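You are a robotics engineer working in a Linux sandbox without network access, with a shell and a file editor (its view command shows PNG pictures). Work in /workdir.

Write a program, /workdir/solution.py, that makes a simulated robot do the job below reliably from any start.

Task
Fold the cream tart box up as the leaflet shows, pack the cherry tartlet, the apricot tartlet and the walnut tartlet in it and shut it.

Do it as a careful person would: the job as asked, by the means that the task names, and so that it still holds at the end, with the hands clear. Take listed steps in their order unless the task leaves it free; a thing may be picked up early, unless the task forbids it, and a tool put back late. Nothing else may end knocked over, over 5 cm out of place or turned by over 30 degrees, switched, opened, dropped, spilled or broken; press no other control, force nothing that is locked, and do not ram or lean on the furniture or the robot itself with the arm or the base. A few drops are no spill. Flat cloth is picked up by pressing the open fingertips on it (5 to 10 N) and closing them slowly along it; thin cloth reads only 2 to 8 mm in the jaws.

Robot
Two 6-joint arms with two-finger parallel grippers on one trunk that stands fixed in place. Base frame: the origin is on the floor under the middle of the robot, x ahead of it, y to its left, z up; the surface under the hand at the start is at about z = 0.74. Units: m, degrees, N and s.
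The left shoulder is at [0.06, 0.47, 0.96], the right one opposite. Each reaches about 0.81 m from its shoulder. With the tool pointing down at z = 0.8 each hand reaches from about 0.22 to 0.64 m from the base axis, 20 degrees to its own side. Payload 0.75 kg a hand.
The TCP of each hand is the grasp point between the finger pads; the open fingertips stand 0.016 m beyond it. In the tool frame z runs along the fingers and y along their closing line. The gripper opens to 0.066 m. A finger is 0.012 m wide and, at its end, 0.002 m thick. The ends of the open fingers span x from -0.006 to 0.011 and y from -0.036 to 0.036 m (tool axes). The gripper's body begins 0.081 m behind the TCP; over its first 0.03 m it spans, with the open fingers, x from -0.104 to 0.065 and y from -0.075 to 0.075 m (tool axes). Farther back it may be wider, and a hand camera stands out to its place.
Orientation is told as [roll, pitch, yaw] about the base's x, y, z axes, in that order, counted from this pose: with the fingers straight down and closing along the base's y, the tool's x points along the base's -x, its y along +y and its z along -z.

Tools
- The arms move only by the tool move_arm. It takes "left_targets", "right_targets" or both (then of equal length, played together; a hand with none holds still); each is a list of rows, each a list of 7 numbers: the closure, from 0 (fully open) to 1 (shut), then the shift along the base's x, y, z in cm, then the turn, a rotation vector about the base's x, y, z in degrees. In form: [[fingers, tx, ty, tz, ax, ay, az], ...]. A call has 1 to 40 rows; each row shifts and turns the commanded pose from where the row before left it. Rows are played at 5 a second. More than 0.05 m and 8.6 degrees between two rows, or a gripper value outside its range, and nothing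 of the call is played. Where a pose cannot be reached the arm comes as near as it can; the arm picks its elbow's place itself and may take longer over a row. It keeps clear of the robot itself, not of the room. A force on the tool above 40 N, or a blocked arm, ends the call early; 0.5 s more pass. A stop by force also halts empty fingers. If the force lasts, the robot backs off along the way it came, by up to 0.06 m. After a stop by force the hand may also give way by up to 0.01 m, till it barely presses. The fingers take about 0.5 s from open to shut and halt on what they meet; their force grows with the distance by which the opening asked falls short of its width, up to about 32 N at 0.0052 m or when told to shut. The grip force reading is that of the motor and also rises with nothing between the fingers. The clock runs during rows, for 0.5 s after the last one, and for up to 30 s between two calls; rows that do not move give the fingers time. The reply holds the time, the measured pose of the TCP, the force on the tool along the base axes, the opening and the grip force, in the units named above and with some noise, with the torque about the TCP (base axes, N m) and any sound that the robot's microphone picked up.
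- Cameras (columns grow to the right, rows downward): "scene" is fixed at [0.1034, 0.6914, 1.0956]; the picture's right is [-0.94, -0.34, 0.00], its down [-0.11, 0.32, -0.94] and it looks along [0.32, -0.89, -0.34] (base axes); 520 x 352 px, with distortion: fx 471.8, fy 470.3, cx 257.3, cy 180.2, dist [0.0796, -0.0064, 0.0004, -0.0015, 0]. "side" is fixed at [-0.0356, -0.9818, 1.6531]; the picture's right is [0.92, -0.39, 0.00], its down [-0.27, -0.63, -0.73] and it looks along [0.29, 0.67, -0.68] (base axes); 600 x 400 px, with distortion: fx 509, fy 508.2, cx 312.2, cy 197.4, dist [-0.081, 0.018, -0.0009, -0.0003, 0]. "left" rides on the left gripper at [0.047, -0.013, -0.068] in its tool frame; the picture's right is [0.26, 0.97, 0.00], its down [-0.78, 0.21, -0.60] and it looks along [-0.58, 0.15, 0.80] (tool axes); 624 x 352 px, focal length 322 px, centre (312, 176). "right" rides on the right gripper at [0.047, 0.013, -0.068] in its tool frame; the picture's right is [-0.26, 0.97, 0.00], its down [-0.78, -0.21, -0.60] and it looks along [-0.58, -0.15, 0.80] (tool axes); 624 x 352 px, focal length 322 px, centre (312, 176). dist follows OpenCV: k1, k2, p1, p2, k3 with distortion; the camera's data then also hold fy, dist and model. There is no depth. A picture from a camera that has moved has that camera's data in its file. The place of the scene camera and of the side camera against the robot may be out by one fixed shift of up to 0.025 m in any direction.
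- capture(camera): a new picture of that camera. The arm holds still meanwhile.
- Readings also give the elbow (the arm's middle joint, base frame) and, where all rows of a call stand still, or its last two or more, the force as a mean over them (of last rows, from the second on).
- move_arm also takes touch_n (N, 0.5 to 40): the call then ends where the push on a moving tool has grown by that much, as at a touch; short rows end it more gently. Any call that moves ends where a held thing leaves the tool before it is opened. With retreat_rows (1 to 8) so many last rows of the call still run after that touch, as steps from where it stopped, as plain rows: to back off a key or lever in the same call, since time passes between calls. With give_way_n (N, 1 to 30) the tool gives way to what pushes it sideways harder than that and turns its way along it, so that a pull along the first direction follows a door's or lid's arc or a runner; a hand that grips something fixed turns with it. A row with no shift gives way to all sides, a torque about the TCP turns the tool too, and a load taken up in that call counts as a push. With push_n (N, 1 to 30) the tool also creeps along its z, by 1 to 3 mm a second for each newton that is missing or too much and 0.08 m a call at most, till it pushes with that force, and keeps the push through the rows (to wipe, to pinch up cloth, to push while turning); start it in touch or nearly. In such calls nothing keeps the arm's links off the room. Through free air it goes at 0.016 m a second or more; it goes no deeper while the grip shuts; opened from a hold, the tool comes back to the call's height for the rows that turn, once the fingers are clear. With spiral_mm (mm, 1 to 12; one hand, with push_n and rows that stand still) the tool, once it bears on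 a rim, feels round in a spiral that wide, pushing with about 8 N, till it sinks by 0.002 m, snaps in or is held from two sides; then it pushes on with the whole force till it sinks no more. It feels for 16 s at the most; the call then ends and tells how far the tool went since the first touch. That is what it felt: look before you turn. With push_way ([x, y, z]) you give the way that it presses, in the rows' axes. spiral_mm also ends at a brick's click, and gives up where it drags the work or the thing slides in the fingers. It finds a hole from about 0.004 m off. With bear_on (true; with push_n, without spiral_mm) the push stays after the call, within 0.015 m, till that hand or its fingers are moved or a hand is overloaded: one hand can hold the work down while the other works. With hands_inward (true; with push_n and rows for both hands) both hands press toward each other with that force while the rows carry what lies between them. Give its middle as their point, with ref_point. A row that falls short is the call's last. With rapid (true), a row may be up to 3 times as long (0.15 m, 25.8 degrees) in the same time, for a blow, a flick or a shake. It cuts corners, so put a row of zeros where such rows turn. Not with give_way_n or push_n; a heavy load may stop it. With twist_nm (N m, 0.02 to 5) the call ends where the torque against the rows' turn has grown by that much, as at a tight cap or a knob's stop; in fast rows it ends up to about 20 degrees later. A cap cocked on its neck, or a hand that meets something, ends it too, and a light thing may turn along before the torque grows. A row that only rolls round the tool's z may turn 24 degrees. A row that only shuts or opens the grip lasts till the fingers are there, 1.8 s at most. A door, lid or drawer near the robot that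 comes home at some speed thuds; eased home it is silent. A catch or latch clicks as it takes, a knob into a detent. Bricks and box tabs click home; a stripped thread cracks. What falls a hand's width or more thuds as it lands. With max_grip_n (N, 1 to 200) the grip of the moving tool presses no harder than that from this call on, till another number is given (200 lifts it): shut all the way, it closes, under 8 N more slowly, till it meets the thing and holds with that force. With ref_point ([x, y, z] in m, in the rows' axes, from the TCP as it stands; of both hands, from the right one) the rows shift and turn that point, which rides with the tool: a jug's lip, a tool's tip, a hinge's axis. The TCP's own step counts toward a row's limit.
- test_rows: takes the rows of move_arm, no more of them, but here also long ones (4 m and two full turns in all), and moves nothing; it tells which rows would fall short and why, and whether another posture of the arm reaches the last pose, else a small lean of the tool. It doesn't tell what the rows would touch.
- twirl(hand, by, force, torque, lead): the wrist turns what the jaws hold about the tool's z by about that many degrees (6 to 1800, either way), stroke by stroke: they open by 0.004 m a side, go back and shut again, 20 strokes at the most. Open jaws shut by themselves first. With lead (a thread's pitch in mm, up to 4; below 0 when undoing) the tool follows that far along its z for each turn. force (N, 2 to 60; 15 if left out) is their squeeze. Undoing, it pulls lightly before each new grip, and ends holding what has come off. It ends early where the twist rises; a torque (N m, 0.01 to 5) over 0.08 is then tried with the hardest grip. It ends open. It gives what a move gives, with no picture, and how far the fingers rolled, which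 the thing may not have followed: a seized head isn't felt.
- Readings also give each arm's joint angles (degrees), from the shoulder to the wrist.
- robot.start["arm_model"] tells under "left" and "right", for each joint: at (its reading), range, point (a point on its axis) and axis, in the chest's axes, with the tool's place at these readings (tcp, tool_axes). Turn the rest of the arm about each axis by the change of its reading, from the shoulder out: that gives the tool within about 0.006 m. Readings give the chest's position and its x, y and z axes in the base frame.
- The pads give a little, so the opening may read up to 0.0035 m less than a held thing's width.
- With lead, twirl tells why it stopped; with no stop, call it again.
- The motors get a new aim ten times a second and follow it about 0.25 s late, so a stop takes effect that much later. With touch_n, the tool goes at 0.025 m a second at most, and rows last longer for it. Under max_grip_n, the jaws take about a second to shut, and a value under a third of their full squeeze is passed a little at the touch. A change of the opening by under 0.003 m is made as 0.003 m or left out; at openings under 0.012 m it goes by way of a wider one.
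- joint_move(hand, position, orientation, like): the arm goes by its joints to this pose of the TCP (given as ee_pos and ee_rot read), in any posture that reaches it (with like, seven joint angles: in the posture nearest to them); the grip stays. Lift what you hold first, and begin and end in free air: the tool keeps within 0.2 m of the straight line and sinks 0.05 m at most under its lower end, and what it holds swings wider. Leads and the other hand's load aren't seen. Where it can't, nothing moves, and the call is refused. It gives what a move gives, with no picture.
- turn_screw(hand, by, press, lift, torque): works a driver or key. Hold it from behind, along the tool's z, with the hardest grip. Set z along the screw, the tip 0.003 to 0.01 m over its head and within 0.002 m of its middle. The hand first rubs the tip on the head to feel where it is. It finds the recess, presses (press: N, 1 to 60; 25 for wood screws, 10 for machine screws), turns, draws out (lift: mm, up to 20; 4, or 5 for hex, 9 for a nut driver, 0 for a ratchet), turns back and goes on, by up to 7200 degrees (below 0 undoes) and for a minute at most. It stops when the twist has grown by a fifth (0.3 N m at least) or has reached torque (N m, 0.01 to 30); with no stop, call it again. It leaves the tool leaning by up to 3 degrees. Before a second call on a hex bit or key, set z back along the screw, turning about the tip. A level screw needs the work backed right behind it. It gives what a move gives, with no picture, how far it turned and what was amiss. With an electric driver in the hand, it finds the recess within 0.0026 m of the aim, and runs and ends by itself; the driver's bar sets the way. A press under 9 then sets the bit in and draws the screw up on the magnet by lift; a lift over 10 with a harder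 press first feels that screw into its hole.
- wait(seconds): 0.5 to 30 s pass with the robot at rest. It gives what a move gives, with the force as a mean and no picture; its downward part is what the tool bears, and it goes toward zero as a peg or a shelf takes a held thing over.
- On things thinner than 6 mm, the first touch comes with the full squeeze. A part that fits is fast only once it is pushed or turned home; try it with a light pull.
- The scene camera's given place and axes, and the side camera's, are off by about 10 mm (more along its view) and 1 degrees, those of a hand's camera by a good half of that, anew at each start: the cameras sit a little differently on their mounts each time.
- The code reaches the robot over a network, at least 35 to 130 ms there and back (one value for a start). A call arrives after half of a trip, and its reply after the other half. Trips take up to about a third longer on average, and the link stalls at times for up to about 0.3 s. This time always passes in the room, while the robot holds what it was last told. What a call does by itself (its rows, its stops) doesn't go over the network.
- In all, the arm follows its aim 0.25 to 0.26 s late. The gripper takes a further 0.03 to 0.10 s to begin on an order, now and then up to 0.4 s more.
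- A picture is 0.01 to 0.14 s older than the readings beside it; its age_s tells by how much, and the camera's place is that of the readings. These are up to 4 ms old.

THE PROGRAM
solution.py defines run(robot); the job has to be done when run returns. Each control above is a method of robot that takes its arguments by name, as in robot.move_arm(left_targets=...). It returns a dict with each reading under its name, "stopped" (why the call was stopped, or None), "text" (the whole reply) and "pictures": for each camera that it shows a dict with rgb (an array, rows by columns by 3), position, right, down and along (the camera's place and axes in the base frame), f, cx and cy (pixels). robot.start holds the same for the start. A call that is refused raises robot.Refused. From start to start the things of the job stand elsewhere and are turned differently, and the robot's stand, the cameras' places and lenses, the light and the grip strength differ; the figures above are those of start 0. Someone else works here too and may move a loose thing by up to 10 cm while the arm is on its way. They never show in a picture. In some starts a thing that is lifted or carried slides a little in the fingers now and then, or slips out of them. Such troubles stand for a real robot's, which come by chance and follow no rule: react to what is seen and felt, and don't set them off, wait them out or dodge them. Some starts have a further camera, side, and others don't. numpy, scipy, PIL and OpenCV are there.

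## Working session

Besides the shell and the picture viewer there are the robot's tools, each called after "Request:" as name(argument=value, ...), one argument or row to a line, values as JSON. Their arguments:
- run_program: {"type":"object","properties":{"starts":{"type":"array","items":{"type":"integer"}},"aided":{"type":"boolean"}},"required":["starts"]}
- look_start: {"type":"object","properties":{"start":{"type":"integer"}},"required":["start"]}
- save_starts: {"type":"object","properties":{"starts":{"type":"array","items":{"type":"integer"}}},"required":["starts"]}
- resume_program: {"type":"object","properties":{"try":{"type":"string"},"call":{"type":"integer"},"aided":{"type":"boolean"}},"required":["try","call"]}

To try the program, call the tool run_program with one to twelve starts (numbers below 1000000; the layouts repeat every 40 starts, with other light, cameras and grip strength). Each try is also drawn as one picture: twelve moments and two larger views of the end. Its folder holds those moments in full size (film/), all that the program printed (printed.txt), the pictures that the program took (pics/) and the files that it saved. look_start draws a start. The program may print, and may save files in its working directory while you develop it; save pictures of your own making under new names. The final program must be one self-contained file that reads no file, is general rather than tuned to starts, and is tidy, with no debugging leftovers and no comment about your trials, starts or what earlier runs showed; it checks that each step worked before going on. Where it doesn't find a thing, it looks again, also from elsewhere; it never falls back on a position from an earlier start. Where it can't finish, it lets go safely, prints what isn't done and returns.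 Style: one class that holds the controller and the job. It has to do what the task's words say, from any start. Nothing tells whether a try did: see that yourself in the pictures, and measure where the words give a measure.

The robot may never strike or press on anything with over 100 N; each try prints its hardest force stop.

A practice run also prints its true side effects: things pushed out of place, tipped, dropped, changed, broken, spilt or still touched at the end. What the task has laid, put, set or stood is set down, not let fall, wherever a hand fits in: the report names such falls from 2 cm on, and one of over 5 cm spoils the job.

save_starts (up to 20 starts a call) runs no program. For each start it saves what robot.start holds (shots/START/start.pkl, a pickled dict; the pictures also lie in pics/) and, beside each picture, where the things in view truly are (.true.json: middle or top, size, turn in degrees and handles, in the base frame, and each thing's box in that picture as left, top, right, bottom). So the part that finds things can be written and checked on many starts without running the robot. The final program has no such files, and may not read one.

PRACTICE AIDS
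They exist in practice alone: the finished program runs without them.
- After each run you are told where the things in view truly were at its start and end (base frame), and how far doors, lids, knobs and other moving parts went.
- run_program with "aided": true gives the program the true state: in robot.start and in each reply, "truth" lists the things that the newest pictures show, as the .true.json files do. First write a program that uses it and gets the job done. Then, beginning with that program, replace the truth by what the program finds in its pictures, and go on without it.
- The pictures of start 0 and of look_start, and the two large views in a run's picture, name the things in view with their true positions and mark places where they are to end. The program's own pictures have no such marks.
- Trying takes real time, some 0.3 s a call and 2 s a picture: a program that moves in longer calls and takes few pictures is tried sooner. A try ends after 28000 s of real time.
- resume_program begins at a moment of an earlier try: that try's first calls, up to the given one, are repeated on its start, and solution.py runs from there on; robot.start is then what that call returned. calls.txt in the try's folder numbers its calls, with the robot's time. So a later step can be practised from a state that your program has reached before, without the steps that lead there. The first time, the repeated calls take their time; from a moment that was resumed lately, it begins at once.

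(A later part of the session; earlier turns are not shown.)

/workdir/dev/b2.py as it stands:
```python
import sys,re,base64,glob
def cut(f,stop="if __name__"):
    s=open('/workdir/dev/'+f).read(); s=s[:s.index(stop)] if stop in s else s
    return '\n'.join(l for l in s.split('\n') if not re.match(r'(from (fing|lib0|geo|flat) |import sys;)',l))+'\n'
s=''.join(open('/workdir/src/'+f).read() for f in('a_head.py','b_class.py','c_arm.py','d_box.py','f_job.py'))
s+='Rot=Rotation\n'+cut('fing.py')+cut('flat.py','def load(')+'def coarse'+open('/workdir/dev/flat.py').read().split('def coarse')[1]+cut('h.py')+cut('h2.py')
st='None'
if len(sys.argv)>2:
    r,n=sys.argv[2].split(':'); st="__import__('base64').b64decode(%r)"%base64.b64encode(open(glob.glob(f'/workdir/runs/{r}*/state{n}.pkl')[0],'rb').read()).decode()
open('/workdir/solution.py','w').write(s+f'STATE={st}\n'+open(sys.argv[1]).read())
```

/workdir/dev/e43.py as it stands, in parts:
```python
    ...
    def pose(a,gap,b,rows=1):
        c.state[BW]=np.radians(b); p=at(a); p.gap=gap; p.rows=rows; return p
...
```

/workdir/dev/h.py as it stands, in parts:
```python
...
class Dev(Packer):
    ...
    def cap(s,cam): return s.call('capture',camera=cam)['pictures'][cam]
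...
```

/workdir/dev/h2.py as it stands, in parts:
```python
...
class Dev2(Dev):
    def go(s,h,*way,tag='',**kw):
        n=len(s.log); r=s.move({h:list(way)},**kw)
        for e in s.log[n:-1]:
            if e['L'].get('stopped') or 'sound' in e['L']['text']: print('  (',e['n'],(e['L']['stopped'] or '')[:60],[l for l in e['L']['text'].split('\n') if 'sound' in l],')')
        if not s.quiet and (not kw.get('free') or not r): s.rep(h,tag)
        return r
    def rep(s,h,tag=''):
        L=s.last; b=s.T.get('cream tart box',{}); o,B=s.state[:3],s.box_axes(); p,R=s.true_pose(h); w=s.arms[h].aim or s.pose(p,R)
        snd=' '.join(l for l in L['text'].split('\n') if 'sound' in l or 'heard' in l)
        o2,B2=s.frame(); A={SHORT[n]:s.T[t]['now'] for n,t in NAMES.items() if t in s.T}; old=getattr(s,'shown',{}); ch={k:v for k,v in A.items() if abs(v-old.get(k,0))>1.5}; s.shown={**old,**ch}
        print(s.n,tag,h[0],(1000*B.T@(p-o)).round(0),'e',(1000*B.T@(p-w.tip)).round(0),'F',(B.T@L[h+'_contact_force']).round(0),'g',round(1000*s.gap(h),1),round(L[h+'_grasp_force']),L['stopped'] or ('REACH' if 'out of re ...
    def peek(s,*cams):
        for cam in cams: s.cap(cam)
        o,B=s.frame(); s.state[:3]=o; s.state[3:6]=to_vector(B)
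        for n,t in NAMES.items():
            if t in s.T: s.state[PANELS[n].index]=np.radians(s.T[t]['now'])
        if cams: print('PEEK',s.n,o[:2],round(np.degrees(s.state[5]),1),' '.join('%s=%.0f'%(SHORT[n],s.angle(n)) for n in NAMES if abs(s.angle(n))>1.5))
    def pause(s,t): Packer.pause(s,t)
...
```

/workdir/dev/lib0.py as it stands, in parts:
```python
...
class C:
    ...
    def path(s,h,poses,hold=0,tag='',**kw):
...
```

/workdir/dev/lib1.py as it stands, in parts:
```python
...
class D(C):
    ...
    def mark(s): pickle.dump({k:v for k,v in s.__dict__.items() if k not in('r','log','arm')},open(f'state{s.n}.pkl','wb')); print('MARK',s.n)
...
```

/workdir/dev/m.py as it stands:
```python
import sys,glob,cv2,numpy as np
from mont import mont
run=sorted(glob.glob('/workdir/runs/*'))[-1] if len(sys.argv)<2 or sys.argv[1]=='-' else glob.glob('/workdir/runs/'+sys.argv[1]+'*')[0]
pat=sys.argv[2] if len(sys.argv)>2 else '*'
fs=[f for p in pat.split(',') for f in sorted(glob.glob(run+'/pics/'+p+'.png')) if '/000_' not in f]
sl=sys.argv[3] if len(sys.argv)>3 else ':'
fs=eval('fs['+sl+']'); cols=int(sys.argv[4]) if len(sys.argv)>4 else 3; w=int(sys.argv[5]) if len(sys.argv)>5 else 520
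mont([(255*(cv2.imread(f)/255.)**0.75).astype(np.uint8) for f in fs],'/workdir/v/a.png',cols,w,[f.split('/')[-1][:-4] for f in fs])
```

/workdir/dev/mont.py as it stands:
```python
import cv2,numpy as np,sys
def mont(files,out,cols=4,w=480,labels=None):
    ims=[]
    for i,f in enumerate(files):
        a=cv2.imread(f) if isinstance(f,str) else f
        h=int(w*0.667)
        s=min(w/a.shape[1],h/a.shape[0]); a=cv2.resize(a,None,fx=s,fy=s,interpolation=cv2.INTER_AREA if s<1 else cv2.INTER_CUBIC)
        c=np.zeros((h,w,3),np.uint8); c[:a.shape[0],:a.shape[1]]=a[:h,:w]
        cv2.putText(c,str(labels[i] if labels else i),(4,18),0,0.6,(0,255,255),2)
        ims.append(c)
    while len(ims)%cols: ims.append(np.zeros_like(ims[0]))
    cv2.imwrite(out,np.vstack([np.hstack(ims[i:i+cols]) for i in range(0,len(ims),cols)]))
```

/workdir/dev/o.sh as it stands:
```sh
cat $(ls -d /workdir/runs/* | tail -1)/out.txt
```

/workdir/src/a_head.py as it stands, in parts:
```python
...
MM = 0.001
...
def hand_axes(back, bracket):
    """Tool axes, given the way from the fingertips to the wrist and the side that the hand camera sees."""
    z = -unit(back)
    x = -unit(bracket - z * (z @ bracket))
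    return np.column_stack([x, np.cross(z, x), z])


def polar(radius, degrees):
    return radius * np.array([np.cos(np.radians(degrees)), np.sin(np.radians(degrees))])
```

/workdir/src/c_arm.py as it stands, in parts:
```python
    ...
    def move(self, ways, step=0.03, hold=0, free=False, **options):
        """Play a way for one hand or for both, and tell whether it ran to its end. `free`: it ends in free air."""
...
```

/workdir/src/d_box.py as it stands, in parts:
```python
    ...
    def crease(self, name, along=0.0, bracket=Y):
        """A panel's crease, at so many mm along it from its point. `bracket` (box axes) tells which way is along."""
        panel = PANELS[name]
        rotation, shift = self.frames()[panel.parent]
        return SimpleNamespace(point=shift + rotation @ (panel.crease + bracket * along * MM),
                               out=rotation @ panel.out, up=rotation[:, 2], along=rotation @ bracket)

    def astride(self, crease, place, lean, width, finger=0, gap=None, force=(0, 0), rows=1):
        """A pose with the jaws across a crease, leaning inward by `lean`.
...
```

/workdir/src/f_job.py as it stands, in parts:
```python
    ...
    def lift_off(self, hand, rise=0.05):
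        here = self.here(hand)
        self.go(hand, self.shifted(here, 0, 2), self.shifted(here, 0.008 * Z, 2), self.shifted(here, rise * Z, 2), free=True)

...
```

View /workdir/v/a.png

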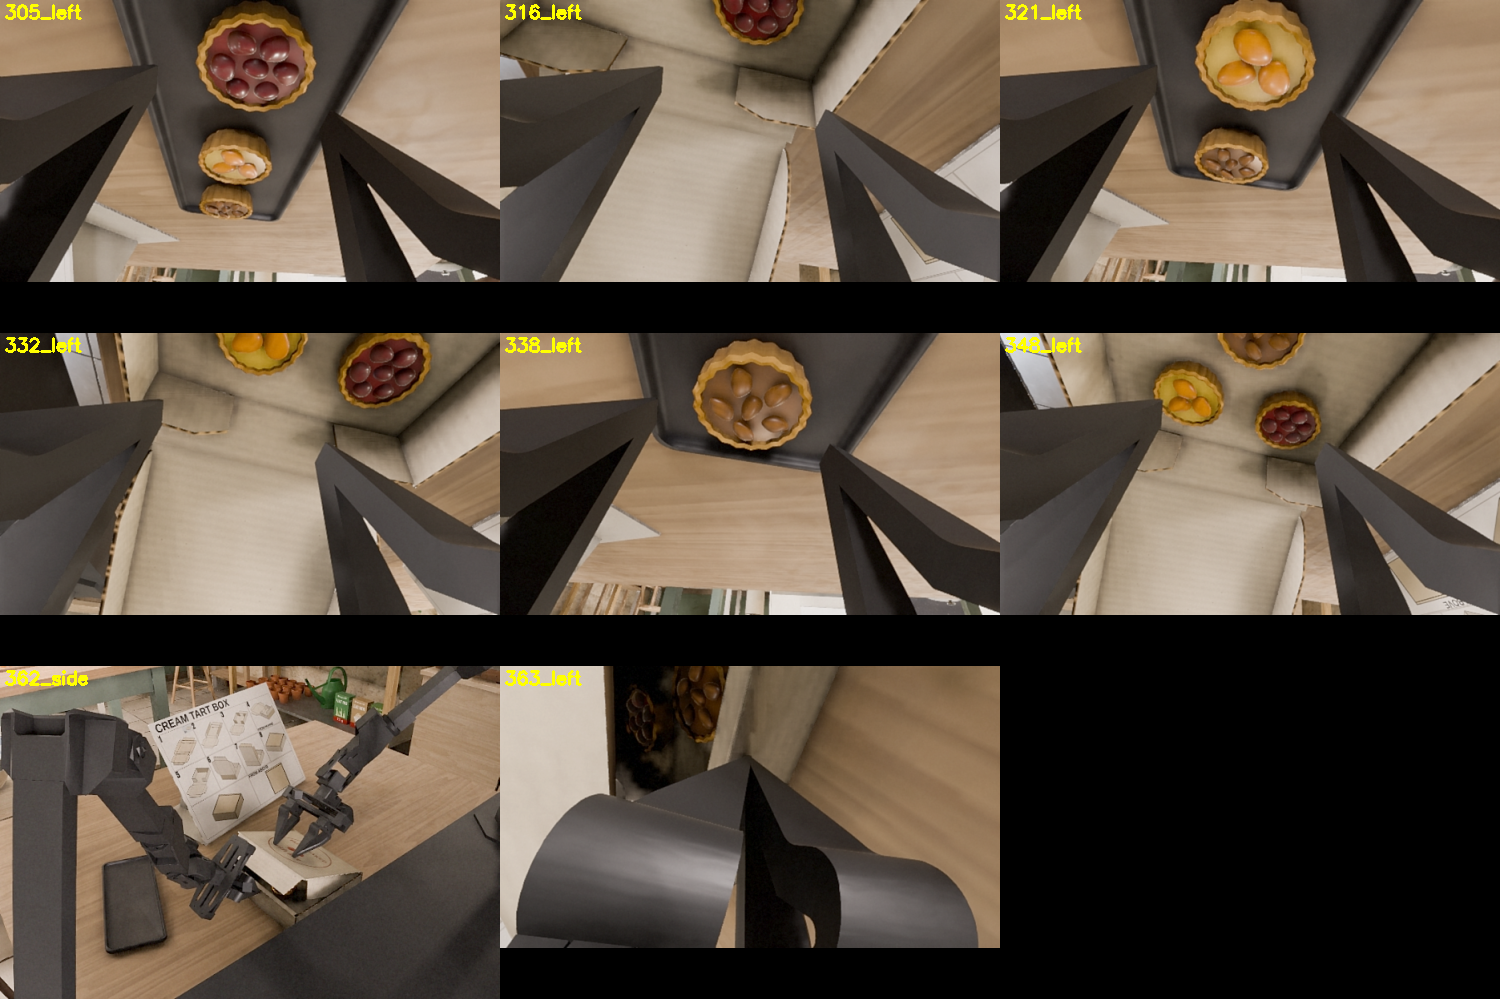

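```bash
cd /workdir; cat > dev/e45.py <<'E'
@guard
def run(c):
    h='left'; c.peek(); fr=c.crease('front wall',0,X); bk=c.crease('back wall',0,X)
    def T(e,phi,r,f=0,up=0,w=42,rows=4):
        K=np.array([-183.2,50])+polar(172.4,e); lo=K+polar(r,e-phi)+polar(2,e-phi+90); top=K+polar(2.5,e+90); d=polar(1,e+180)
        t=(lo-top)@d; hi=top+d*(t+np.sqrt(w*w-((lo-top)@(lo-top)-t*t))); v=lo-hi
        return c.astride(fr,lo+(0.3*up,up),np.degrees(np.arctan2(v[1],v[0])),w,1,None,polar(f,e-phi-90),rows)
    c.go(h,c.astride(fr,(50,70),-45,0),c.astride(fr,(45,130),-35,42),T(24,62,32,up=12),hold=1,free=True); c.go(h,T(23,62,32),hold=1); c.cap(h)
    pl=np.column_stack([bk.out,bk.up])
    def R(p,lean,f=0,rows=3): return c.pose(bk.point+pl@np.array(p)*MM,hand_axes(pl@polar(1,90+lean),bk.out),0.066,-f*bk.out,rows)
    c.go('right',R((-90,125),-50),R((25,80),-35),R((12,28),-35),hold=1,free=True); c.go('right',R((4,28),-35),hold=1); c.mark()
    for a in((20,80,32,2),(18,95,32,4),(17,103,30,5)):
        c.move({h:[T(*a)],'right':[R((4,28),-35,a[3]/2)]}); c.rep(h)
    c.cap(h); c.mark()
    for a in((13,101,26,5),(10.5,98,23,5)): c.go(h,T(*a))
    c.cap(h); c.mark()
    def P(e,lean,w,f=0): return c.astride(fr,np.array([-183.2,50])+polar(148,e)+polar(2.5,e+90),lean,w,-1,None,(0,-f),4)
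    for a in((10,-15,42),(9,-12,66),(4,-12,66,3),(0,-12,66,5),(-2,-12,66,8)): c.go(h,P(*a))
    c.pause(8); c.mark(); c.lift_off(h,0.08); c.go('right',R((40,60),-35),free=True); c.peek('side'); c.pause(30); c.peek('side',h); c.mark()
E
python3 dev/b2.py dev/e45.py 067:310
```

```text
(no output)
```

Request:
resume_program(
  try="067_start8",
  call=310,
  aided=true,
)

```text
start 8: the program ran to its end; ended at 689 s after 24 calls; force stops 0; side effects: tart box lid is still touched; picture: runs/068_start8/film.png
truly, at the start (base frame, m): cream tart box middle [0.391, -0.061, 0.741], turned 169.0 degrees; cherry tartlet middle [0.416, 0.274, 0.754], turned -110.0 degrees; cream tart box inside top [0.391, -0.063, 0.743], turned 169.0 degrees; apricot tartlet middle [0.492, 0.242, 0.754], turned -70.0 degrees; walnut tartlet middle [0.567, 0.21, 0.754], turned -30.0 degrees; cream tart box right side middle [0.271, -0.039, 0.741], turned to 0.0 degrees (shut 90.0, open 0.0); cream tart box back wall middle [0.37, -0.176, 0.741], turned to -0.0 degrees (shut 90.0, open 0.0); black baking tray middle [0.492, 0.242, 0.746], turned -110.0 degrees; cream tart box right back ear middle [0.25, -0.153, 0.741], turned to 0.0 degrees (shut 90.0, open 0.0); cream tart box inner wall middle [0.423, 0.109, 0.741], turned to 0.0 degrees (shut 90.0, open 0.0); cream tart box front wall middle [0.413, 0.054, 0.741], turned to -0.0 degrees (shut 90.0, open 0.0); cream tart box right front ear middle [0.292, 0.077, 0.741], turned to -0.0 degrees (shut 90.0, open 0.0); cream tart box left side middle [0.512, -0.083, 0.741], turned to 0.0 degrees (shut 90.0, open 0.0); cream tart box wall top middle [0.418, 0.082, 0.741], turned to -0.0 degrees (shut 90.0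, open 0.0); cream tart box left back ear middle [0.491, -0.198, 0.741], turned to 0.0 degrees (shut 90.0, open 0.0); cream tart box lid middle [0.35, -0.285, 0.741], turned to 0.0 degrees (shut 90.0, open 0.0)
truly, at the end (base frame, m): cream tart box middle [0.32, -0.029, 0.741], turned -178.0 degrees; cream tart box inside top [0.32, -0.031, 0.743], turned -178.0 degrees; apricot tartlet middle [0.285, -0.067, 0.752], turned -130.0 degrees; walnut tartlet middle [0.318, -0.002, 0.752], turned -91.0 degrees; cream tart box lid flap middle [0.317, 0.045, 0.865], turned to 51.4 degrees (shut 90.0, open 0.0); cream tart box back wall middle [0.323, -0.124, 0.767], turned to 84.1 degrees (shut 90.0, open 0.0); cream tart box wall top middle [0.316, 0.059, 0.792], turned to 84.9 degrees (shut 90.0, open 0.0); cream tart box inner wall middle [0.316, 0.055, 0.768], turned to 94.3 degrees (shut 90.0, open 0.0); cream tart box front wall middle [0.316, 0.062, 0.767], turned to 89.4 degrees (shut 90.0, open 0.0); cream tart box lid middle [0.32, -0.05, 0.832], turned to 67.6 degrees (shut 90.0, open 0.0); cream tart box right lid wing middle [0.226, -0.041, 0.817], turned to 87.1 degrees (shut 90.0, open 0.0); cream tart box left side middle [0.417, -0.026, 0.767], turned to 89.0 degrees (shut 90.0, open 0.0); cream tart box right side middle [0.222, -0.033, 0.767], turned to 89.0 degrees (shut 90.0, open 0.0); black baking tray middle [0.492, 0.242, 0.746], turned -110.0 degrees; tart box leaflet middle [0.694, -0.157, 0.873], turned -77.0 degrees
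truly, parts that move: cream tart box right side turns from 90 (shut) to 0 (open) degrees: 0 at the start, 0 to 89 on the way, 89 at the end; cream tart box back wall turns from 90 (shut) to 0 (open) degrees: -0 at the start, -0 to 90.5 on the way, 84.1 at the end; cream tart box right back ear turns from 90 (shut) to 0 (open) degrees: 0 at the start, 0 to 90 on the way, 89.1 at the end; cream tart box inner wall turns from 90 (shut) to 0 (open) degrees: 0 at the start, 0 to 94.3 on the way, 94.3 at the end; cream tart box front wall turns from 90 (shut) to 0 (open) degrees: -0 at the start, -0 to 90.6 on the way, 89.4 at the end; cream tart box right front ear turns from 90 (shut) to 0 (open) degrees: -0 at the start, -0 to -0 on the way, -0 at the end; cream tart box left side turns from 90 (shut) to 0 (open) degrees: 0 at the start, 0 to 89 on the way, 89 at the end; cream tart box wall top turns from 90 (shut) to 0 (open) degrees: -0 at the start, -0 to 84.9 on the way, 84.9 at the end
```

```bash
cd /workdir; sh dev/o.sh; python3 dev/m.py - '*' '-6:' 3 500
```

```text
312  l [-2 74 107] e [-2 0 -1] F [0 -1 4] g 41.4 0   | [0 0 0]  FL=64 nbe=90
315  r [3 -98 29] e [3 -2 -1] F [-3 -5 2] g 65.7 0   | [0 1 0]  
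MARK 315
316  l [-1 73 93] e [-1 2 -3] F [0 0 2] g 41.6 0   | [-1 2 0]  LID=70 FL=82
317  l [-2 63 87] e [-2 -2 0] F [1 3 3] g 41.6 1   | [-1 3 0]  LID=71 FL=102
318  l [-2 56 88] e [-2 -4 4] F [-3 7 2] g 41.8 1   | [-1 3 1]  BW=88 FL=112
MARK 319
320  l [-2 54 80] e [-2 -7 6] F [-3 8 2] g 42.2 2   | [-1 3 1]  LID=75 FL=115
321  l [-2 56 74] e [-2 -6 4] F [-3 8 2] g 42.2 2   | [-1 3 1]  LID=78 nw=87
MARK 322
323  l [-2 71 77] e [-2 -3 2] F [-2 4 2] g 41.6 1   | [-1 10 1]  BW=90 LID=77 FL=96
324  l [-1 87 69] e [-1 1 -2] F [0 -1 2] g 65.9 1   | [-1 10 1]  LID=80 FL=66
325  l [-1 89 55] e [-1 1 -2] F [0 -2 5] g 65.9 1   | [-1 10 1]  LID=85 FL=50
326  l [-1 89 51] e [-1 0 4] F [-2 2 13] g 65.7 0   | [-1 10 1]  LID=87 FL=33
327  l [-1 88 51] e [-1 -1 9] F [-3 5 23] g 65.5 0   | [-1 10 1]  FW=91
MARK 328
PEEK 331 [0.32 -0.029] 2.1 FW=89 WT=85 IW=94 BW=84 LID=68 FL=51 fs=89 ffe=90 fbe=89 fw=87 ns=89 nfe=90 nbe=89 nw=87
PEEK 334 [0.32 -0.029] 2.1 FW=89 WT=85 IW=94 BW=84 LID=68 FL=51 fs=89 ffe=90 fbe=89 fw=87 ns=89 nfe=90 nbe=89 nw=87
MARK 334
MARK 334
```

View /workdir/v/a.png

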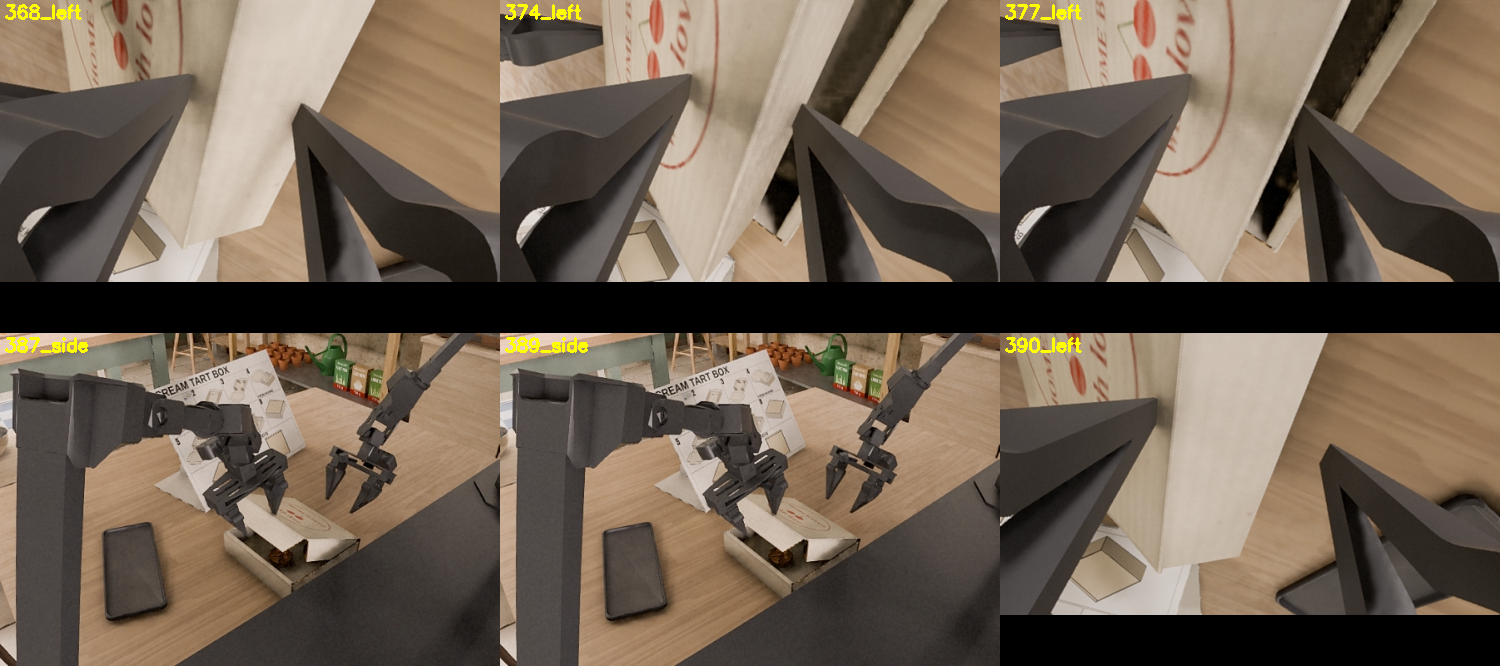

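```bash
cd /workdir; cat > dev/e46.py <<'E'
@guard
def run(c):
    h='left'; c.peek(); fr=c.crease('front wall',0,X); bk=c.crease('back wall',0,X)
    def T(e,phi,r,f=0,up=0,w=42,rows=4):
        K=np.array([-183.2,50])+polar(172.4,e); lo=K+polar(r,e-phi)+polar(2,e-phi+90); top=K+polar(2.5,e+90); d=polar(1,e+180)
        t=(lo-top)@d; hi=top+d*(t+np.sqrt(w*w-((lo-top)@(lo-top)-t*t))); v=lo-hi
        return c.astride(fr,lo+(0.3*up,up),np.degrees(np.arctan2(v[1],v[0])),w,1,None,polar(f,e-phi-90)+(0,-2),rows)
    pl=np.column_stack([bk.out,bk.up])
    def R(p,lean,f=0,rows=3): return c.pose(bk.point+pl@np.array(p)*MM,hand_axes(pl@polar(1,90+lean),bk.out),0.066,-f*bk.out,rows)
    for a in((20,80,30,1),(18,95,28,2),(16,103,27,2.5),(12,101,23,2.5),(8,97,17,3)): c.go(h,T(*a))
    c.cap(h); c.mark()
    def P(e,lean,w,f=0): return c.astride(fr,np.array([-183.2,50])+polar(138,e)+polar(2.5,e+90),lean,w,-1,None,(0,-f),4)
    for a in((7,-8,42,3),(5,-8,66,4),(2,-8,66,6),(0,-8,66,8),(-2,-8,66,10)): c.go(h,P(*a))
    c.pause(8); c.mark(); c.lift_off(h,0.1); c.go('right',R((40,60),-35),free=True); c.peek('side'); c.pause(30); c.peek('side',h); c.mark()
E
python3 dev/b2.py dev/e46.py 068:315
```

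```text
(no output)
```

Request:
resume_program(
  try="068_start8",
  call=315,
  aided=true,
)

```text
start 8: the program ran to its end; ended at 690 s after 18 calls; force stops 0; side effects: none; picture: runs/069_start8/film.png
truly, at the start (base frame, m): cream tart box middle [0.391, -0.061, 0.741], turned 169.0 degrees; cherry tartlet middle [0.416, 0.274, 0.754], turned -110.0 degrees; cream tart box inside top [0.391, -0.063, 0.743], turned 169.0 degrees; apricot tartlet middle [0.492, 0.242, 0.754], turned -70.0 degrees; walnut tartlet middle [0.567, 0.21, 0.754], turned -30.0 degrees; cream tart box right side middle [0.271, -0.039, 0.741], turned to 0.0 degrees (shut 90.0, open 0.0); cream tart box back wall middle [0.37, -0.176, 0.741], turned to -0.0 degrees (shut 90.0, open 0.0); black baking tray middle [0.492, 0.242, 0.746], turned -110.0 degrees; cream tart box right back ear middle [0.25, -0.153, 0.741], turned to 0.0 degrees (shut 90.0, open 0.0); cream tart box inner wall middle [0.423, 0.109, 0.741], turned to 0.0 degrees (shut 90.0, open 0.0); cream tart box front wall middle [0.413, 0.054, 0.741], turned to -0.0 degrees (shut 90.0, open 0.0); cream tart box right front ear middle [0.292, 0.077, 0.741], turned to -0.0 degrees (shut 90.0, open 0.0); cream tart box left side middle [0.512, -0.083, 0.741], turned to 0.0 degrees (shut 90.0, open 0.0); cream tart box wall top middle [0.418, 0.082, 0.741], turned to -0.0 degrees (shut 90.0, open 0.0); cream tart box left back ear middle [0.491, -0.198, 0.741], turned to 0.0 degrees (shut 90.0, open 0.0); cream tart box lid middle [0.35, -0.285, 0.741], turned to 0.0 degrees (shut 90.0, open 0.0)
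truly, at the end (base frame, m): cream tart box back wall middle [0.32, -0.124, 0.767], turned to 87.6 degrees (shut 90.0, open 0.0); cream tart box wall top middle [0.315, 0.057, 0.792], turned to 84.9 degrees (shut 90.0, open 0.0); cream tart box inner wall middle [0.316, 0.054, 0.768], turned to 94.3 degrees (shut 90.0, open 0.0); cream tart box front wall middle [0.315, 0.061, 0.767], turned to 89.4 degrees (shut 90.0, open 0.0); cream tart box lid flap middle [0.316, 0.049, 0.764], turned to 85.1 degrees (shut 90.0, open 0.0); cream tart box lid middle [0.318, -0.038, 0.788], turned to 94.6 degrees (shut 90.0, open 0.0); cream tart box left lid wing middle [0.411, -0.033, 0.769], turned to 87.9 degrees (shut 90.0, open 0.0); cream tart box right lid wing middle [0.224, -0.038, 0.769], turned to 87.9 degrees (shut 90.0, open 0.0); cream tart box left side middle [0.415, -0.029, 0.767], turned to 89.6 degrees (shut 90.0, open 0.0); cream tart box right side middle [0.22, -0.033, 0.767], turned to 89.6 degrees (shut 90.0, open 0.0); black baking tray middle [0.492, 0.242, 0.746], turned -110.0 degrees; tart box leaflet middle [0.694, -0.157, 0.873], turned -77.0 degrees
truly, parts that move: cream tart box right side turns from 90 (shut) to 0 (open) degrees: 0 at the start, 0 to 89.6 on the way, 89.6 at the end; cream tart box back wall turns from 90 (shut) to 0 (open) degrees: -0 at the start, -0 to 90.5 on the way, 87.6 at the end; cream tart box right back ear turns from 90 (shut) to 0 (open) degrees: 0 at the start, 0 to 0 on the way, 0 at the end; cream tart box inner wall turns from 90 (shut) to 0 (open) degrees: 0 at the start, 0 to 94.3 on the way, 94.3 at the end; cream tart box front wall turns from 90 (shut) to 0 (open) degrees: -0 at the start, -0 to 89.4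 on the way, 89.4 at the end; cream tart box right front ear turns from 90 (shut) to 0 (open) degrees: -0 at the start, -0 to -0 on the way, -0 at the end; cream tart box left side turns from 90 (shut) to 0 (open) degrees: 0 at the start, 0 to 89.6 on the way, 89.6 at the end; cream tart box wall top turns from 90 (shut) to 0 (open) degrees: -0 at the start, -0 to 84.9 on the way, 84.9 at the end
```

```bash
cd /workdir; sh dev/o.sh; python3 dev/m.py - '*' '-4:' 2 500
```

```text
316  l [0 73 92] e [0 4 -4] F [1 1 3] g 41.6 1   | [0 0 0]  LID=71 FL=75
317  l [-1 64 84] e [-1 2 -4] F [-3 7 3] g 42.0 2   | [0 0 0]  LID=73 FL=92
318  l [-1 60 80] e [-1 1 -2] F [-3 8 2] g 42.0 2   | [0 0 0]  BW=87 LID=77 FL=98
319  l [-1 61 72] e [-1 1 -1] F [-3 9 3] g 42.0 2   | [0 0 0]  LID=81 FL=94 nw=87
320  l [0 61 66] e [0 0 0] F [-3 8 3] g 41.8 1   | [0 0 0]  LID=84 FL=91
MARK 321
322  l [-2 66 66] e [-2 0 -2] F [-4 5 3] g 41.6 0   | [-1 3 0]  
323  l [-3 79 57] e [-3 1 -4] F [2 -5 -1] g 65.7 1   | [-1 7 1]  LID=88
324  l [-2 82 48] e [-2 3 -6] F [0 -2 4] g 65.7 1   | [-1 7 1]  LID=91 FL=89
325  l [-3 83 42] e [-3 4 -7] F [0 -1 6] g 65.7 0   | [-1 7 1]  BW=90
326  l [-3 82 42] e [-3 3 -2] F [-3 2 16] g 65.2 0   | [-1 7 1]  BW=88 LID=95 FL=85
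MARK 327
PEEK 330 [0.318 -0.031] 1.3 FW=89 WT=85 IW=94 BW=88 LID=95 FL=85 fs=90 ffe=90 fbe=89 fw=88 ns=90 nfe=90 nbe=90 nw=88
PEEK 333 [0.318 -0.031] 1.3 FW=89 WT=85 IW=94 BW=88 LID=95 FL=85 fs=90 ffe=90 fbe=89 fw=88 ns=90 nfe=90 nbe=90 nw=88
MARK 333
MARK 333
```

View /workdir/v/a.png

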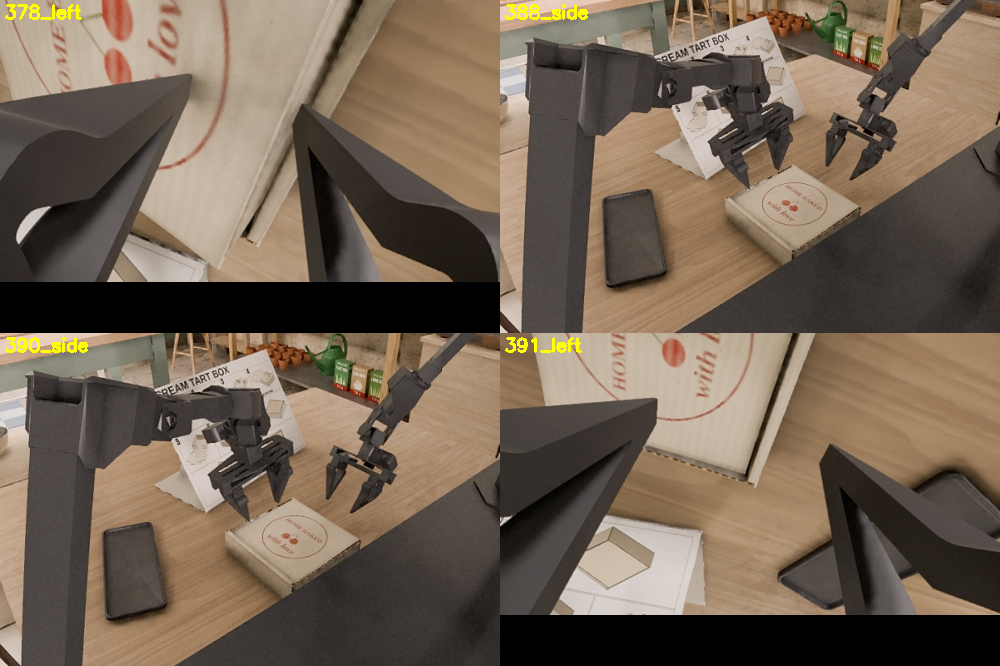

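```bash
cd /workdir; cat dev/fing.py dev/flat.py dev/geo.py dev/mont.py
```

```text
import sys;sys.path.insert(0,'/workdir/dev')
from lib0 import *
from scipy.optimize import least_squares
F=322.3;CX,CY=312,176
def nominal(h):
    sg=1 if h=='right' else -1
    r=np.array([-0.2565*sg,0.9665,0]); a=np.array([-0.5765,-0.153*sg,0.8025]); r/=np.linalg.norm(r); a-=r*(a@r); a/=np.linalg.norm(a)
    return np.array([0.0478,0.0135*sg,-0.068]),np.array([r,np.cross(a,r),a]).T
def proj(P,c,R):
    d=(P-c)@R; return np.stack([CX+F*d[...,0]/d[...,2],CY+F*d[...,1]/d[...,2]],-1)
def back(px,c,R,y):
    d=R@np.array([(px[0]-CX)/F,(px[1]-CY)/F,1]); return c+d*(y-c[1])/d[1]
def segs(m,gap=0.066):
    # m: xa,za,xb,zb, far slope x,y, near offset y, near slope x,y
    xa,za,xb,zb,fx,fy,ny,nx,nyy=m; out=[]
    for sg in(-1,1):
        y=sg*gap/2
        A=np.array([xa,y,za]);B=np.array([xb,y,zb]);A2=A+[0,sg*ny,0]
        out+=[(A,B,sg),(B,B+0.035*np.array([fx,sg*fy,-1]),sg),(A2+0.03*np.array([nx,sg*nyy,-1]),A2,sg)]
    return out
def samples(m,gap=0.066):
    P=[];T=[];S=[]
    for k,(a,b,sg) in enumerate(segs(m,gap)):
        n=8 if k%3==0 else 16
        for t in np.linspace(0.15,0.85,n) if k%3==0 else np.linspace(0.05,0.95,n): P.append(a+t*(b-a));T.append((b-a)/np.linalg.norm(b-a));S.append(sg)
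    return np.array(P),np.array(T),np.array(S)
def geom(m,c,R):
    P,T,S=samples(m); p=proj(P,c,R); t=proj(P+1e-4*T,c,R)-p; t/=np.linalg.norm(t,axis=1)[:,None]
    return p,np.stack([t[:,1],-t[:,0]],1)*-S[:,None]
def samp(img,p): return cv2.remap(img,p[...,0].astype(np.float32),p[...,1].astype(np.float32),cv2.INTER_LINEAR,borderMode=cv2.BORDER_REPLICATE)
def search(img,p,n,rng):
    o=np.arange(-rng-1.5,rng+1.6,0.5); v=samp(img,p[:,None]+o[None,:,None]*n[:,None])
    d=v[:,4:]-v[:,:-4]; o=o[2:-2]; k=np.argmax(d[:,1:-1],1)+1; i=np.arange(len(p))
    a,b,c=d[i,k-1],d[i,k],d[i,k+1]
    return o[k]+0.5*np.clip(0.5*(a-c)/np.minimum(a-2*b+c,-1e-6),-1,1),b
if __name__=='__main__':
    c,R=nominal('right')
    for px,y in(((198.5,151),-.033),((212.5,176.5),-.033),((426.5,94),.033),((427.5,126.5),.033),((185,330),-.033),((545,330),.033)): print(1000*back(px,c,R,y))
    m=np.array([0.0035,0.016,-0.006,0.016,-0.3,0,0.001,0.3,0.3])
    data=[]
    for h in HANDS:
        for s in range(40):
            d=pickle.load(open(f'shots/{s}/start.pkl','rb')); g=np.sqrt(d['pictures'][h]['rgb'].astype(np.float32).mean(2)); data.append([h,s,g,np.zeros(6)])
    def cam(h,x): c,R=nominal(h); return c+x[:3],Rot.from_rotvec(x[3:]).as_matrix()@R
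    # first model from one picture
    L={0:[(198.5,151),(212.5,176.5)],1:[(212.5,176.5),(185,330)],2:[(198.5,151),(20,257)],3:[(426.5,94),(427.5,126.5)],4:[(427.5,126.5),(545,330)],5:[(430,92.5),(620,112)]}
    def r0(x):
        m=np.r_[x[0],0.016,x[1],0.016,x[2],0,x[3:6]]; c,R=cam('right',np.r_[x[6:9],0,0,0]); r=[]
        for k,(a,b,sg) in enumerate(segs(m)):
            pa,pb=proj(a,c,R),proj(b,c,R); t=(pb-pa)/np.linalg.norm(pb-pa)
            r+=[(np.array(q)-pa)@[t[1],-t[0]] for q in L[k]]
        return np.r_[r,x[6:9]*100]
    x=least_squares(r0,[0.005,-0.006,-0.3,0.001,0.3,0.3,0,0,0],x_scale=[1e-3,1e-3,.1,1e-3,.1,.1,1e-3,1e-3,1e-3]); print(x.x,x.fun.round(1)); x=x.x
    m=np.r_[x[0],0.016,x[1],0.016,x[2],0,x[3:6]]
    for D in data:
        h,s,g,_=D; gb=cv2.GaussianBlur(g,(0,0),1.5); best=(-1e9,)
        c0,R=nominal(h); P,_,_=samples(m); p,n=geom(m,c0,R)
        G=np.stack(np.meshgrid(*[np.arange(-8,8.1,1)*1e-3]*3),-1).reshape(-1,3)
        pp=proj(P[None]-G[:,None],c0,R); sc=np.clip(samp(gb,pp+3*n)-samp(gb,pp-3*n),-1,2.5).mean(1)
        D[3]=np.r_[G[np.argmax(sc)],0,0,0]; D.append(sc.max())
    W=np.array([1/3e-3]*3+[1/0.008]*3)*0.7
    for it,rng in enumerate((6,3,2,2)):
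        obs=[]
        for D in data:
            p,n=geom(m,*cam(D[0],D[3])); o,st=search(D[2],p,n,rng); w=np.clip((st-0.7)/1.5,0,1); q=p+o[:,None]*n
            f=lambda x,m=m,q=q,w=w,h=D[0]:(lambda pn:((q-pn[0])*pn[1]).sum(1)*w)(geom(m,*cam(h,x)))
            r=least_squares(lambda x:np.r_[f(x),x*W],D[3],x_scale=1e-3,loss='soft_l1',f_scale=0.5,max_nfev=8); D[3]=r.x
            J=np.array([(f(r.x+1e-6*e)-f(r.x))/1e-6 for e in np.eye(6)]).T
            Jm=np.array([(f(r.x,m+1e-6*e)-f(r.x))/1e-6 for e in np.eye(9)]).T
            obs.append((f(r.x),J,Jm,r.x))
        H=np.zeros((9,9));b=np.zeros(9)
        for r,J,Jm,x in obs:
            w=1/(1+(r/0.5)**2); A=J.T@(J*w[:,None])+np.diag(W**2); Bm=J.T@(Jm*w[:,None]); gx=J.T@(w*r)+W**2*x
            H+=Jm.T@(Jm*w[:,None])-Bm.T@np.linalg.solve(A,Bm); b+=Jm.T@(w*r)-Bm.T@np.linalg.solve(A,gx)
        H+=np.diag([1e4,1e5,1e4,1e5,1,1,1e4,1,1]); m=m-np.linalg.solve(H,b); print(m, np.median([np.median(np.abs(o[0])) for o in obs]))
    for h in HANDS:
        X=np.array([D[3] for D in data if D[0]==h]); X=X*[1e3,1e3,1e3,57.3,57.3,57.3]; print(h,X.mean(0),X.std(0),np.abs(X).max(0))
    print(np.round([D[4] for D in data],1))
    ims=[]
    for D in [data[k] for k in (2,5,8,42,45,48)]:
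        im=cv2.imread(f'shots/{D[1]}/pics/000_{D[0]}.png'); im=cv2.resize((255*(im/255.)**0.6).astype(np.uint8),None,fx=3,fy=3)
        p,n=geom(m,*cam(D[0],D[3]))
        for a in p: cv2.circle(im,tuple(int(v) for v in (a+0.5)*3),2,(0,0,255),-1)
        ims.append(im[180:660,450:1410])
    cv2.imwrite('v/a.png',np.vstack([np.hstack([ims[i],ims[i+3]]) for i in range(3)]))
from fing import *
import json,glob
from geo import loadcam
FM=np.array([0.0091,0.016,-0.0004,0.0161,-0.363,0.1005,0.003,0.2057,0.4218])
def fcam(h,x): c,R=nominal(h); return c+x[:3],Rot.from_rotvec(x[3:]).as_matrix()@R
def fit_fingers(rgb,h):
    g=np.sqrt(rgb.astype(np.float32).mean(2)); gb=cv2.GaussianBlur(g,(0,0),1.2); c0,R=nominal(h); P,_,_=samples(FM); p,n=geom(FM,c0,R)
    x=np.zeros(3)
    for rng,st,k in((15,1.5,4),(2,0.5,2)):
        G=x+np.stack(np.meshgrid(*[np.arange(-rng,rng+.01,st)*1e-3]*3),-1).reshape(-1,3)
        pp=proj(P[None]-G[:,None],c0,R); sc=np.clip(samp(gb,pp+k*n)-samp(gb,pp-k*n),-1,2.5).mean(1); x=G[np.argmax(sc)]
    x=np.r_[x,0,0,0]; W=np.array([1/5e-3]*3+[1/0.007]*3)*0.7
    for rng in(4,2,1.5):
        p,n=geom(FM,*fcam(h,x)); o,st=search(g,p,n,rng); w=np.clip((st-0.7)/1.5,0,1); q=p+o[:,None]*n
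        f=lambda x:(lambda pn:((q-pn[0])*pn[1]).sum(1)*w)(geom(FM,*fcam(h,x)))
        x=least_squares(lambda x:np.r_[f(x),x*W],x,x_scale=1e-3,loss='soft_l1',f_scale=0.3,max_nfev=10).x
    return x,np.median(np.abs(f(x)))
HALF=[(0,194.9),(37,194.9),(38,197.9),(71,197.9),(72,194.9),(92.2,194.9),(94.2,141.6),(97.7,141.6),(97.7,91.6),(99.8,91.6),(99.8,147),(136,147),(146,128.5),(146,88.4),(147.9,88.4),(147.9,-89),(146,-89),(146,-126.5),(135.5,-145.9),(100,-145.9),(100,-90),(97.5,-90),(97.5,-142.8),(93.2,-142.8),(93.2,-148),(101,-149.7),(111.5,-157.5),(122.6,-170.6),(135,-193),(135,-291.5),(93.5,-307.8),(93.5,-314.7),(88,-314.7),(77,-356.7),(0,-356.7)]
SLOT=[(35.5,82.7),(35.5,86.6),(71,86.6),(71,82.7),(35.5,82.7)]
def outline(H=HALF,S=SLOT,step=5):
    P=[];N=[];I=[]
    for j,poly in enumerate((H,S)):
        poly=np.array(poly,float)
        for i,(a,b) in enumerate(zip(poly[:-1],poly[1:])):
            L=np.linalg.norm(b-a)
            if L<6: continue
            t=(b-a)/L; n=np.array([-t[1],t[0]])*(1 if j==0 else -1); k=int(np.ceil((L-3)/step))
            for s in (np.arange(k)+0.5)/k*(L-3)+1.5:
                for sg in(1,-1): P.append([*((a+s*t)*[sg,1]),3]); N.append([*(n*[sg,1]),0]); I.append(j*100+i)
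    return np.array(P)/1e3,np.array(N),np.array(I)
def fmask(h,x,gap):
    c,R=fcam(h,x); M=np.zeros((352,624),np.uint8)
    for sg in(-1,1):
        pts=[]
        for dz in(0,0.062):
            for X in(-0.0004-0.40*dz,0.0091+0.25*dz):
                for Y in(0.08*dz,0.003+0.45*dz): pts.append([X,sg*(gap/2+Y),0.016-dz])
        cv2.fillConvexPoly(M,cv2.convexHull(proj(np.array(pts),c,R).astype(np.int32)),1)
    return cv2.dilate(M,np.ones((7,7),np.uint8))
def fit_pose(rgb,c,R,M,P,N,rngs=(25,18,12,7,4,2,2)):
    # camera pose (box frame)
    g=np.log(rgb[...,2].astype(np.float32)+0.3*rgb[...,1]+10); g=cv2.GaussianBlur(g,(0,0),0.6); x=np.zeros(6)
    def cam(x): D=Rot.from_rotvec(x[3:]).as_matrix(); piv=c+R[:,2]*0.09; return piv+x[:3]+D@(c-piv),D@R
    W=np.array([1/6e-3]*3+[1/0.05]*3)
    for rng in rngs:
        cc,RR=cam(x); p=proj(P,cc,RR); T=np.cross(N,[0,0,1]); t=proj(P+1e-4*T,cc,RR)-p; t/=np.linalg.norm(t,axis=1)[:,None]; n=np.stack([t[:,1],-t[:,0]],1)
        n*=np.sign(((proj(P+1e-4*N,cc,RR)-p)*n).sum(1))[:,None]
        ok=((P-cc)@RR[:,2]>0.03)&(p[:,0]>4)&(p[:,0]<620)&(p[:,1]>4)&(p[:,1]<348)
        o,st=search(g,p,-n,rng); q=p-o[:,None]*n
        ok&=(q[:,0]>2)&(q[:,0]<622)&(q[:,1]>2)&(q[:,1]<350)&(samp(M.astype(np.float32),q[:,None])[:,0]<0.1)&(samp(M.astype(np.float32),p[:,None])[:,0]<0.1)&(st>0.12)
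        f=lambda x:((q-proj(P,*cam(x)))*n).sum(1)[ok]
        r=least_squares(lambda x:np.r_[f(x),x*W],x,x_scale=1e-3,loss='cauchy',f_scale=max(0.4,rng/6),max_nfev=12); x=r.x
    cc,RR=cam(x); d=np.c_[(q-[CX,CY])/F,np.ones(len(q))]@RR.T; Q=cc+d*((0.003-cc[2])/d[:,2])[:,None]
    J=r.jac; cov=np.linalg.inv(J.T@J)*0.25
    return cc,RR,np.median(np.abs(f(x))),ok,Q,(J[:-6].T@J[:-6]/0.25)
def load(run,st):
    log=pickle.load(open(run+'/log.pkl','rb')); ps=json.load(open('dev/poses.json'))[str(st%40)]
    o=np.array([*ps['c'],0.74]); B=rot([0,0,1],ps['yaw']); out=[]
    fs={h:sorted(glob.glob(run+f'/pics/*_{h}.png'))[1:] for h in HANDS}; last=None
    for e in log[1:]:
        if e['name']=='capture' and e['kw']['camera'] in HANDS:
            h=e['kw']['camera']; out.append(dict(h=h,f=fs[h].pop(0),L=last['L'],prev=prev,e=last))
        elif e['name']=='move_arm': prev=last; last=e
    return log[0]['L'],o,B,out

def coarse(rgb,c,R,M,P,N):
    g=np.log(rgb[...,2].astype(np.float32)+0.3*rgb[...,1]+10); g=cv2.GaussianBlur(g,(0,0),2); Mf=cv2.dilate(M,np.ones((9,9),np.uint8)).astype(np.float32)
    piv=c+R[:,2]*0.09; best=(-1e9,)
    a=np.radians(np.arange(-8,8.1,1.33)); G=Rot.from_rotvec(np.stack(np.meshgrid(a,a,a),-1).reshape(-1,3)).as_matrix()
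    P=P[::2];N=N[::2]
    cs=piv+G@(c-piv); Rs=G@R
    def pr(P):
        d=np.einsum('kni,kij->knj',P[None]-cs[:,None],Rs); return np.stack([CX+F*d[...,0]/np.abs(d[...,2]),CY+F*d[...,1]/np.abs(d[...,2])],-1)
    p=pr(P); n=pr(P+1e-3*N)-p; n/=np.linalg.norm(n,axis=-1,keepdims=True)
    ok=(p[...,0]>0)&(p[...,0]<624)&(p[...,1]>0)&(p[...,1]<352)&(samp(Mf,p)<0.1)
    sc=(np.clip(samp(g,p-5*n)-samp(g,p+5*n),-0.4,0.4)*ok).sum(1); k=np.argmax(sc)
    return cs[k],Rs[k]
import numpy as np, cv2, json
def loadcam(f):
    c=json.load(open(f[:-4]+'.json')); c['rgb']=cv2.imread(f)[:,:,::-1].copy(); return c
def project(c,P):
    P=np.asarray(P,float); d=P-np.array(c['position'])
    z=d@np.array(c['along']); x=d@np.array(c['right'])/z; y=d@np.array(c['down'])/z
    if 'dist' in c:
        k1,k2,p1,p2,k3=c['dist']; r2=x*x+y*y; k=1+k1*r2+k2*r2*r2+k3*r2**3
        x,y=x*k+2*p1*x*y+p2*(r2+2*x*x),y*k+p1*(r2+2*y*y)+2*p2*x*y
    return np.stack([c['cx']+c['f']*x,c['cy']+c.get('fy',c['f'])*y],-1)
def rect(c,o,yaw,ur,vr,res=0.001,z=0.743):
    u=np.arange(ur[0],ur[1],res); v=np.arange(vr[0],vr[1],res)
    V,U=np.meshgrid(v[::-1],u[::-1]); a=np.radians(yaw)
    P=np.stack([o[0]+U*np.cos(a)-V*np.sin(a),o[1]+U*np.sin(a)+V*np.cos(a),np.full_like(U,z)],-1)
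    m=project(c,P).astype(np.float32)
    return cv2.remap(c['rgb'],m[...,0],m[...,1],cv2.INTER_CUBIC)
import cv2,numpy as np,sys
def mont(files,out,cols=4,w=480,labels=None):
    ims=[]
    for i,f in enumerate(files):
        a=cv2.imread(f) if isinstance(f,str) else f
        h=int(w*0.667)
        s=min(w/a.shape[1],h/a.shape[0]); a=cv2.resize(a,None,fx=s,fy=s,interpolation=cv2.INTER_AREA if s<1 else cv2.INTER_CUBIC)
        c=np.zeros((h,w,3),np.uint8); c[:a.shape[0],:a.shape[1]]=a[:h,:w]
        cv2.putText(c,str(labels[i] if labels else i),(4,18),0,0.6,(0,255,255),2)
        ims.append(c)
    while len(ims)%cols: ims.append(np.zeros_like(ims[0]))
    cv2.imwrite(out,np.vstack([np.hstack(ims[i:i+cols]) for i in range(0,len(ims),cols)]))
```

```bash
cd /workdir; ls runs/069*/pics | wc -l; ls runs/069*/pics | tr '\n' ' ' | head -c 1500; cat > /tmp/t.py <<'E'
import sys,glob,cv2,numpy as np; sys.path.insert(0,'dev')
from mont import mont
fs=['shots/3/pics/000_right.png','shots/14/pics/000_left.png',glob.glob('runs/066*/pics/*_right.png')[-1],glob.glob('runs/067*/pics/316_left.png')[0],'shots/21/pics/000_scene.png']
ims=[]
for f in fs:
    a=cv2.imread(f); l=np.log(cv2.GaussianBlur(a.astype(np.float32),(0,0),0.7)+6)
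    g=lambda x,lo,hi:cv2.cvtColor(np.clip((x-lo)/(hi-lo)*255,0,255).astype(np.uint8),cv2.COLOR_GRAY2BGR)
    ims+=[a,g(l[...,2]-l[...,1],-0.05,0.45),g(l[...,1]-l[...,0],-0.05,0.7)]
mont(ims,'v/a.png',3,440)
E
python3 /tmp/t.py
```

```text
8
378_left.json 378_left.png 388_side.json 388_side.png 390_side.json 390_side.png 391_left.json 391_left.png 
```

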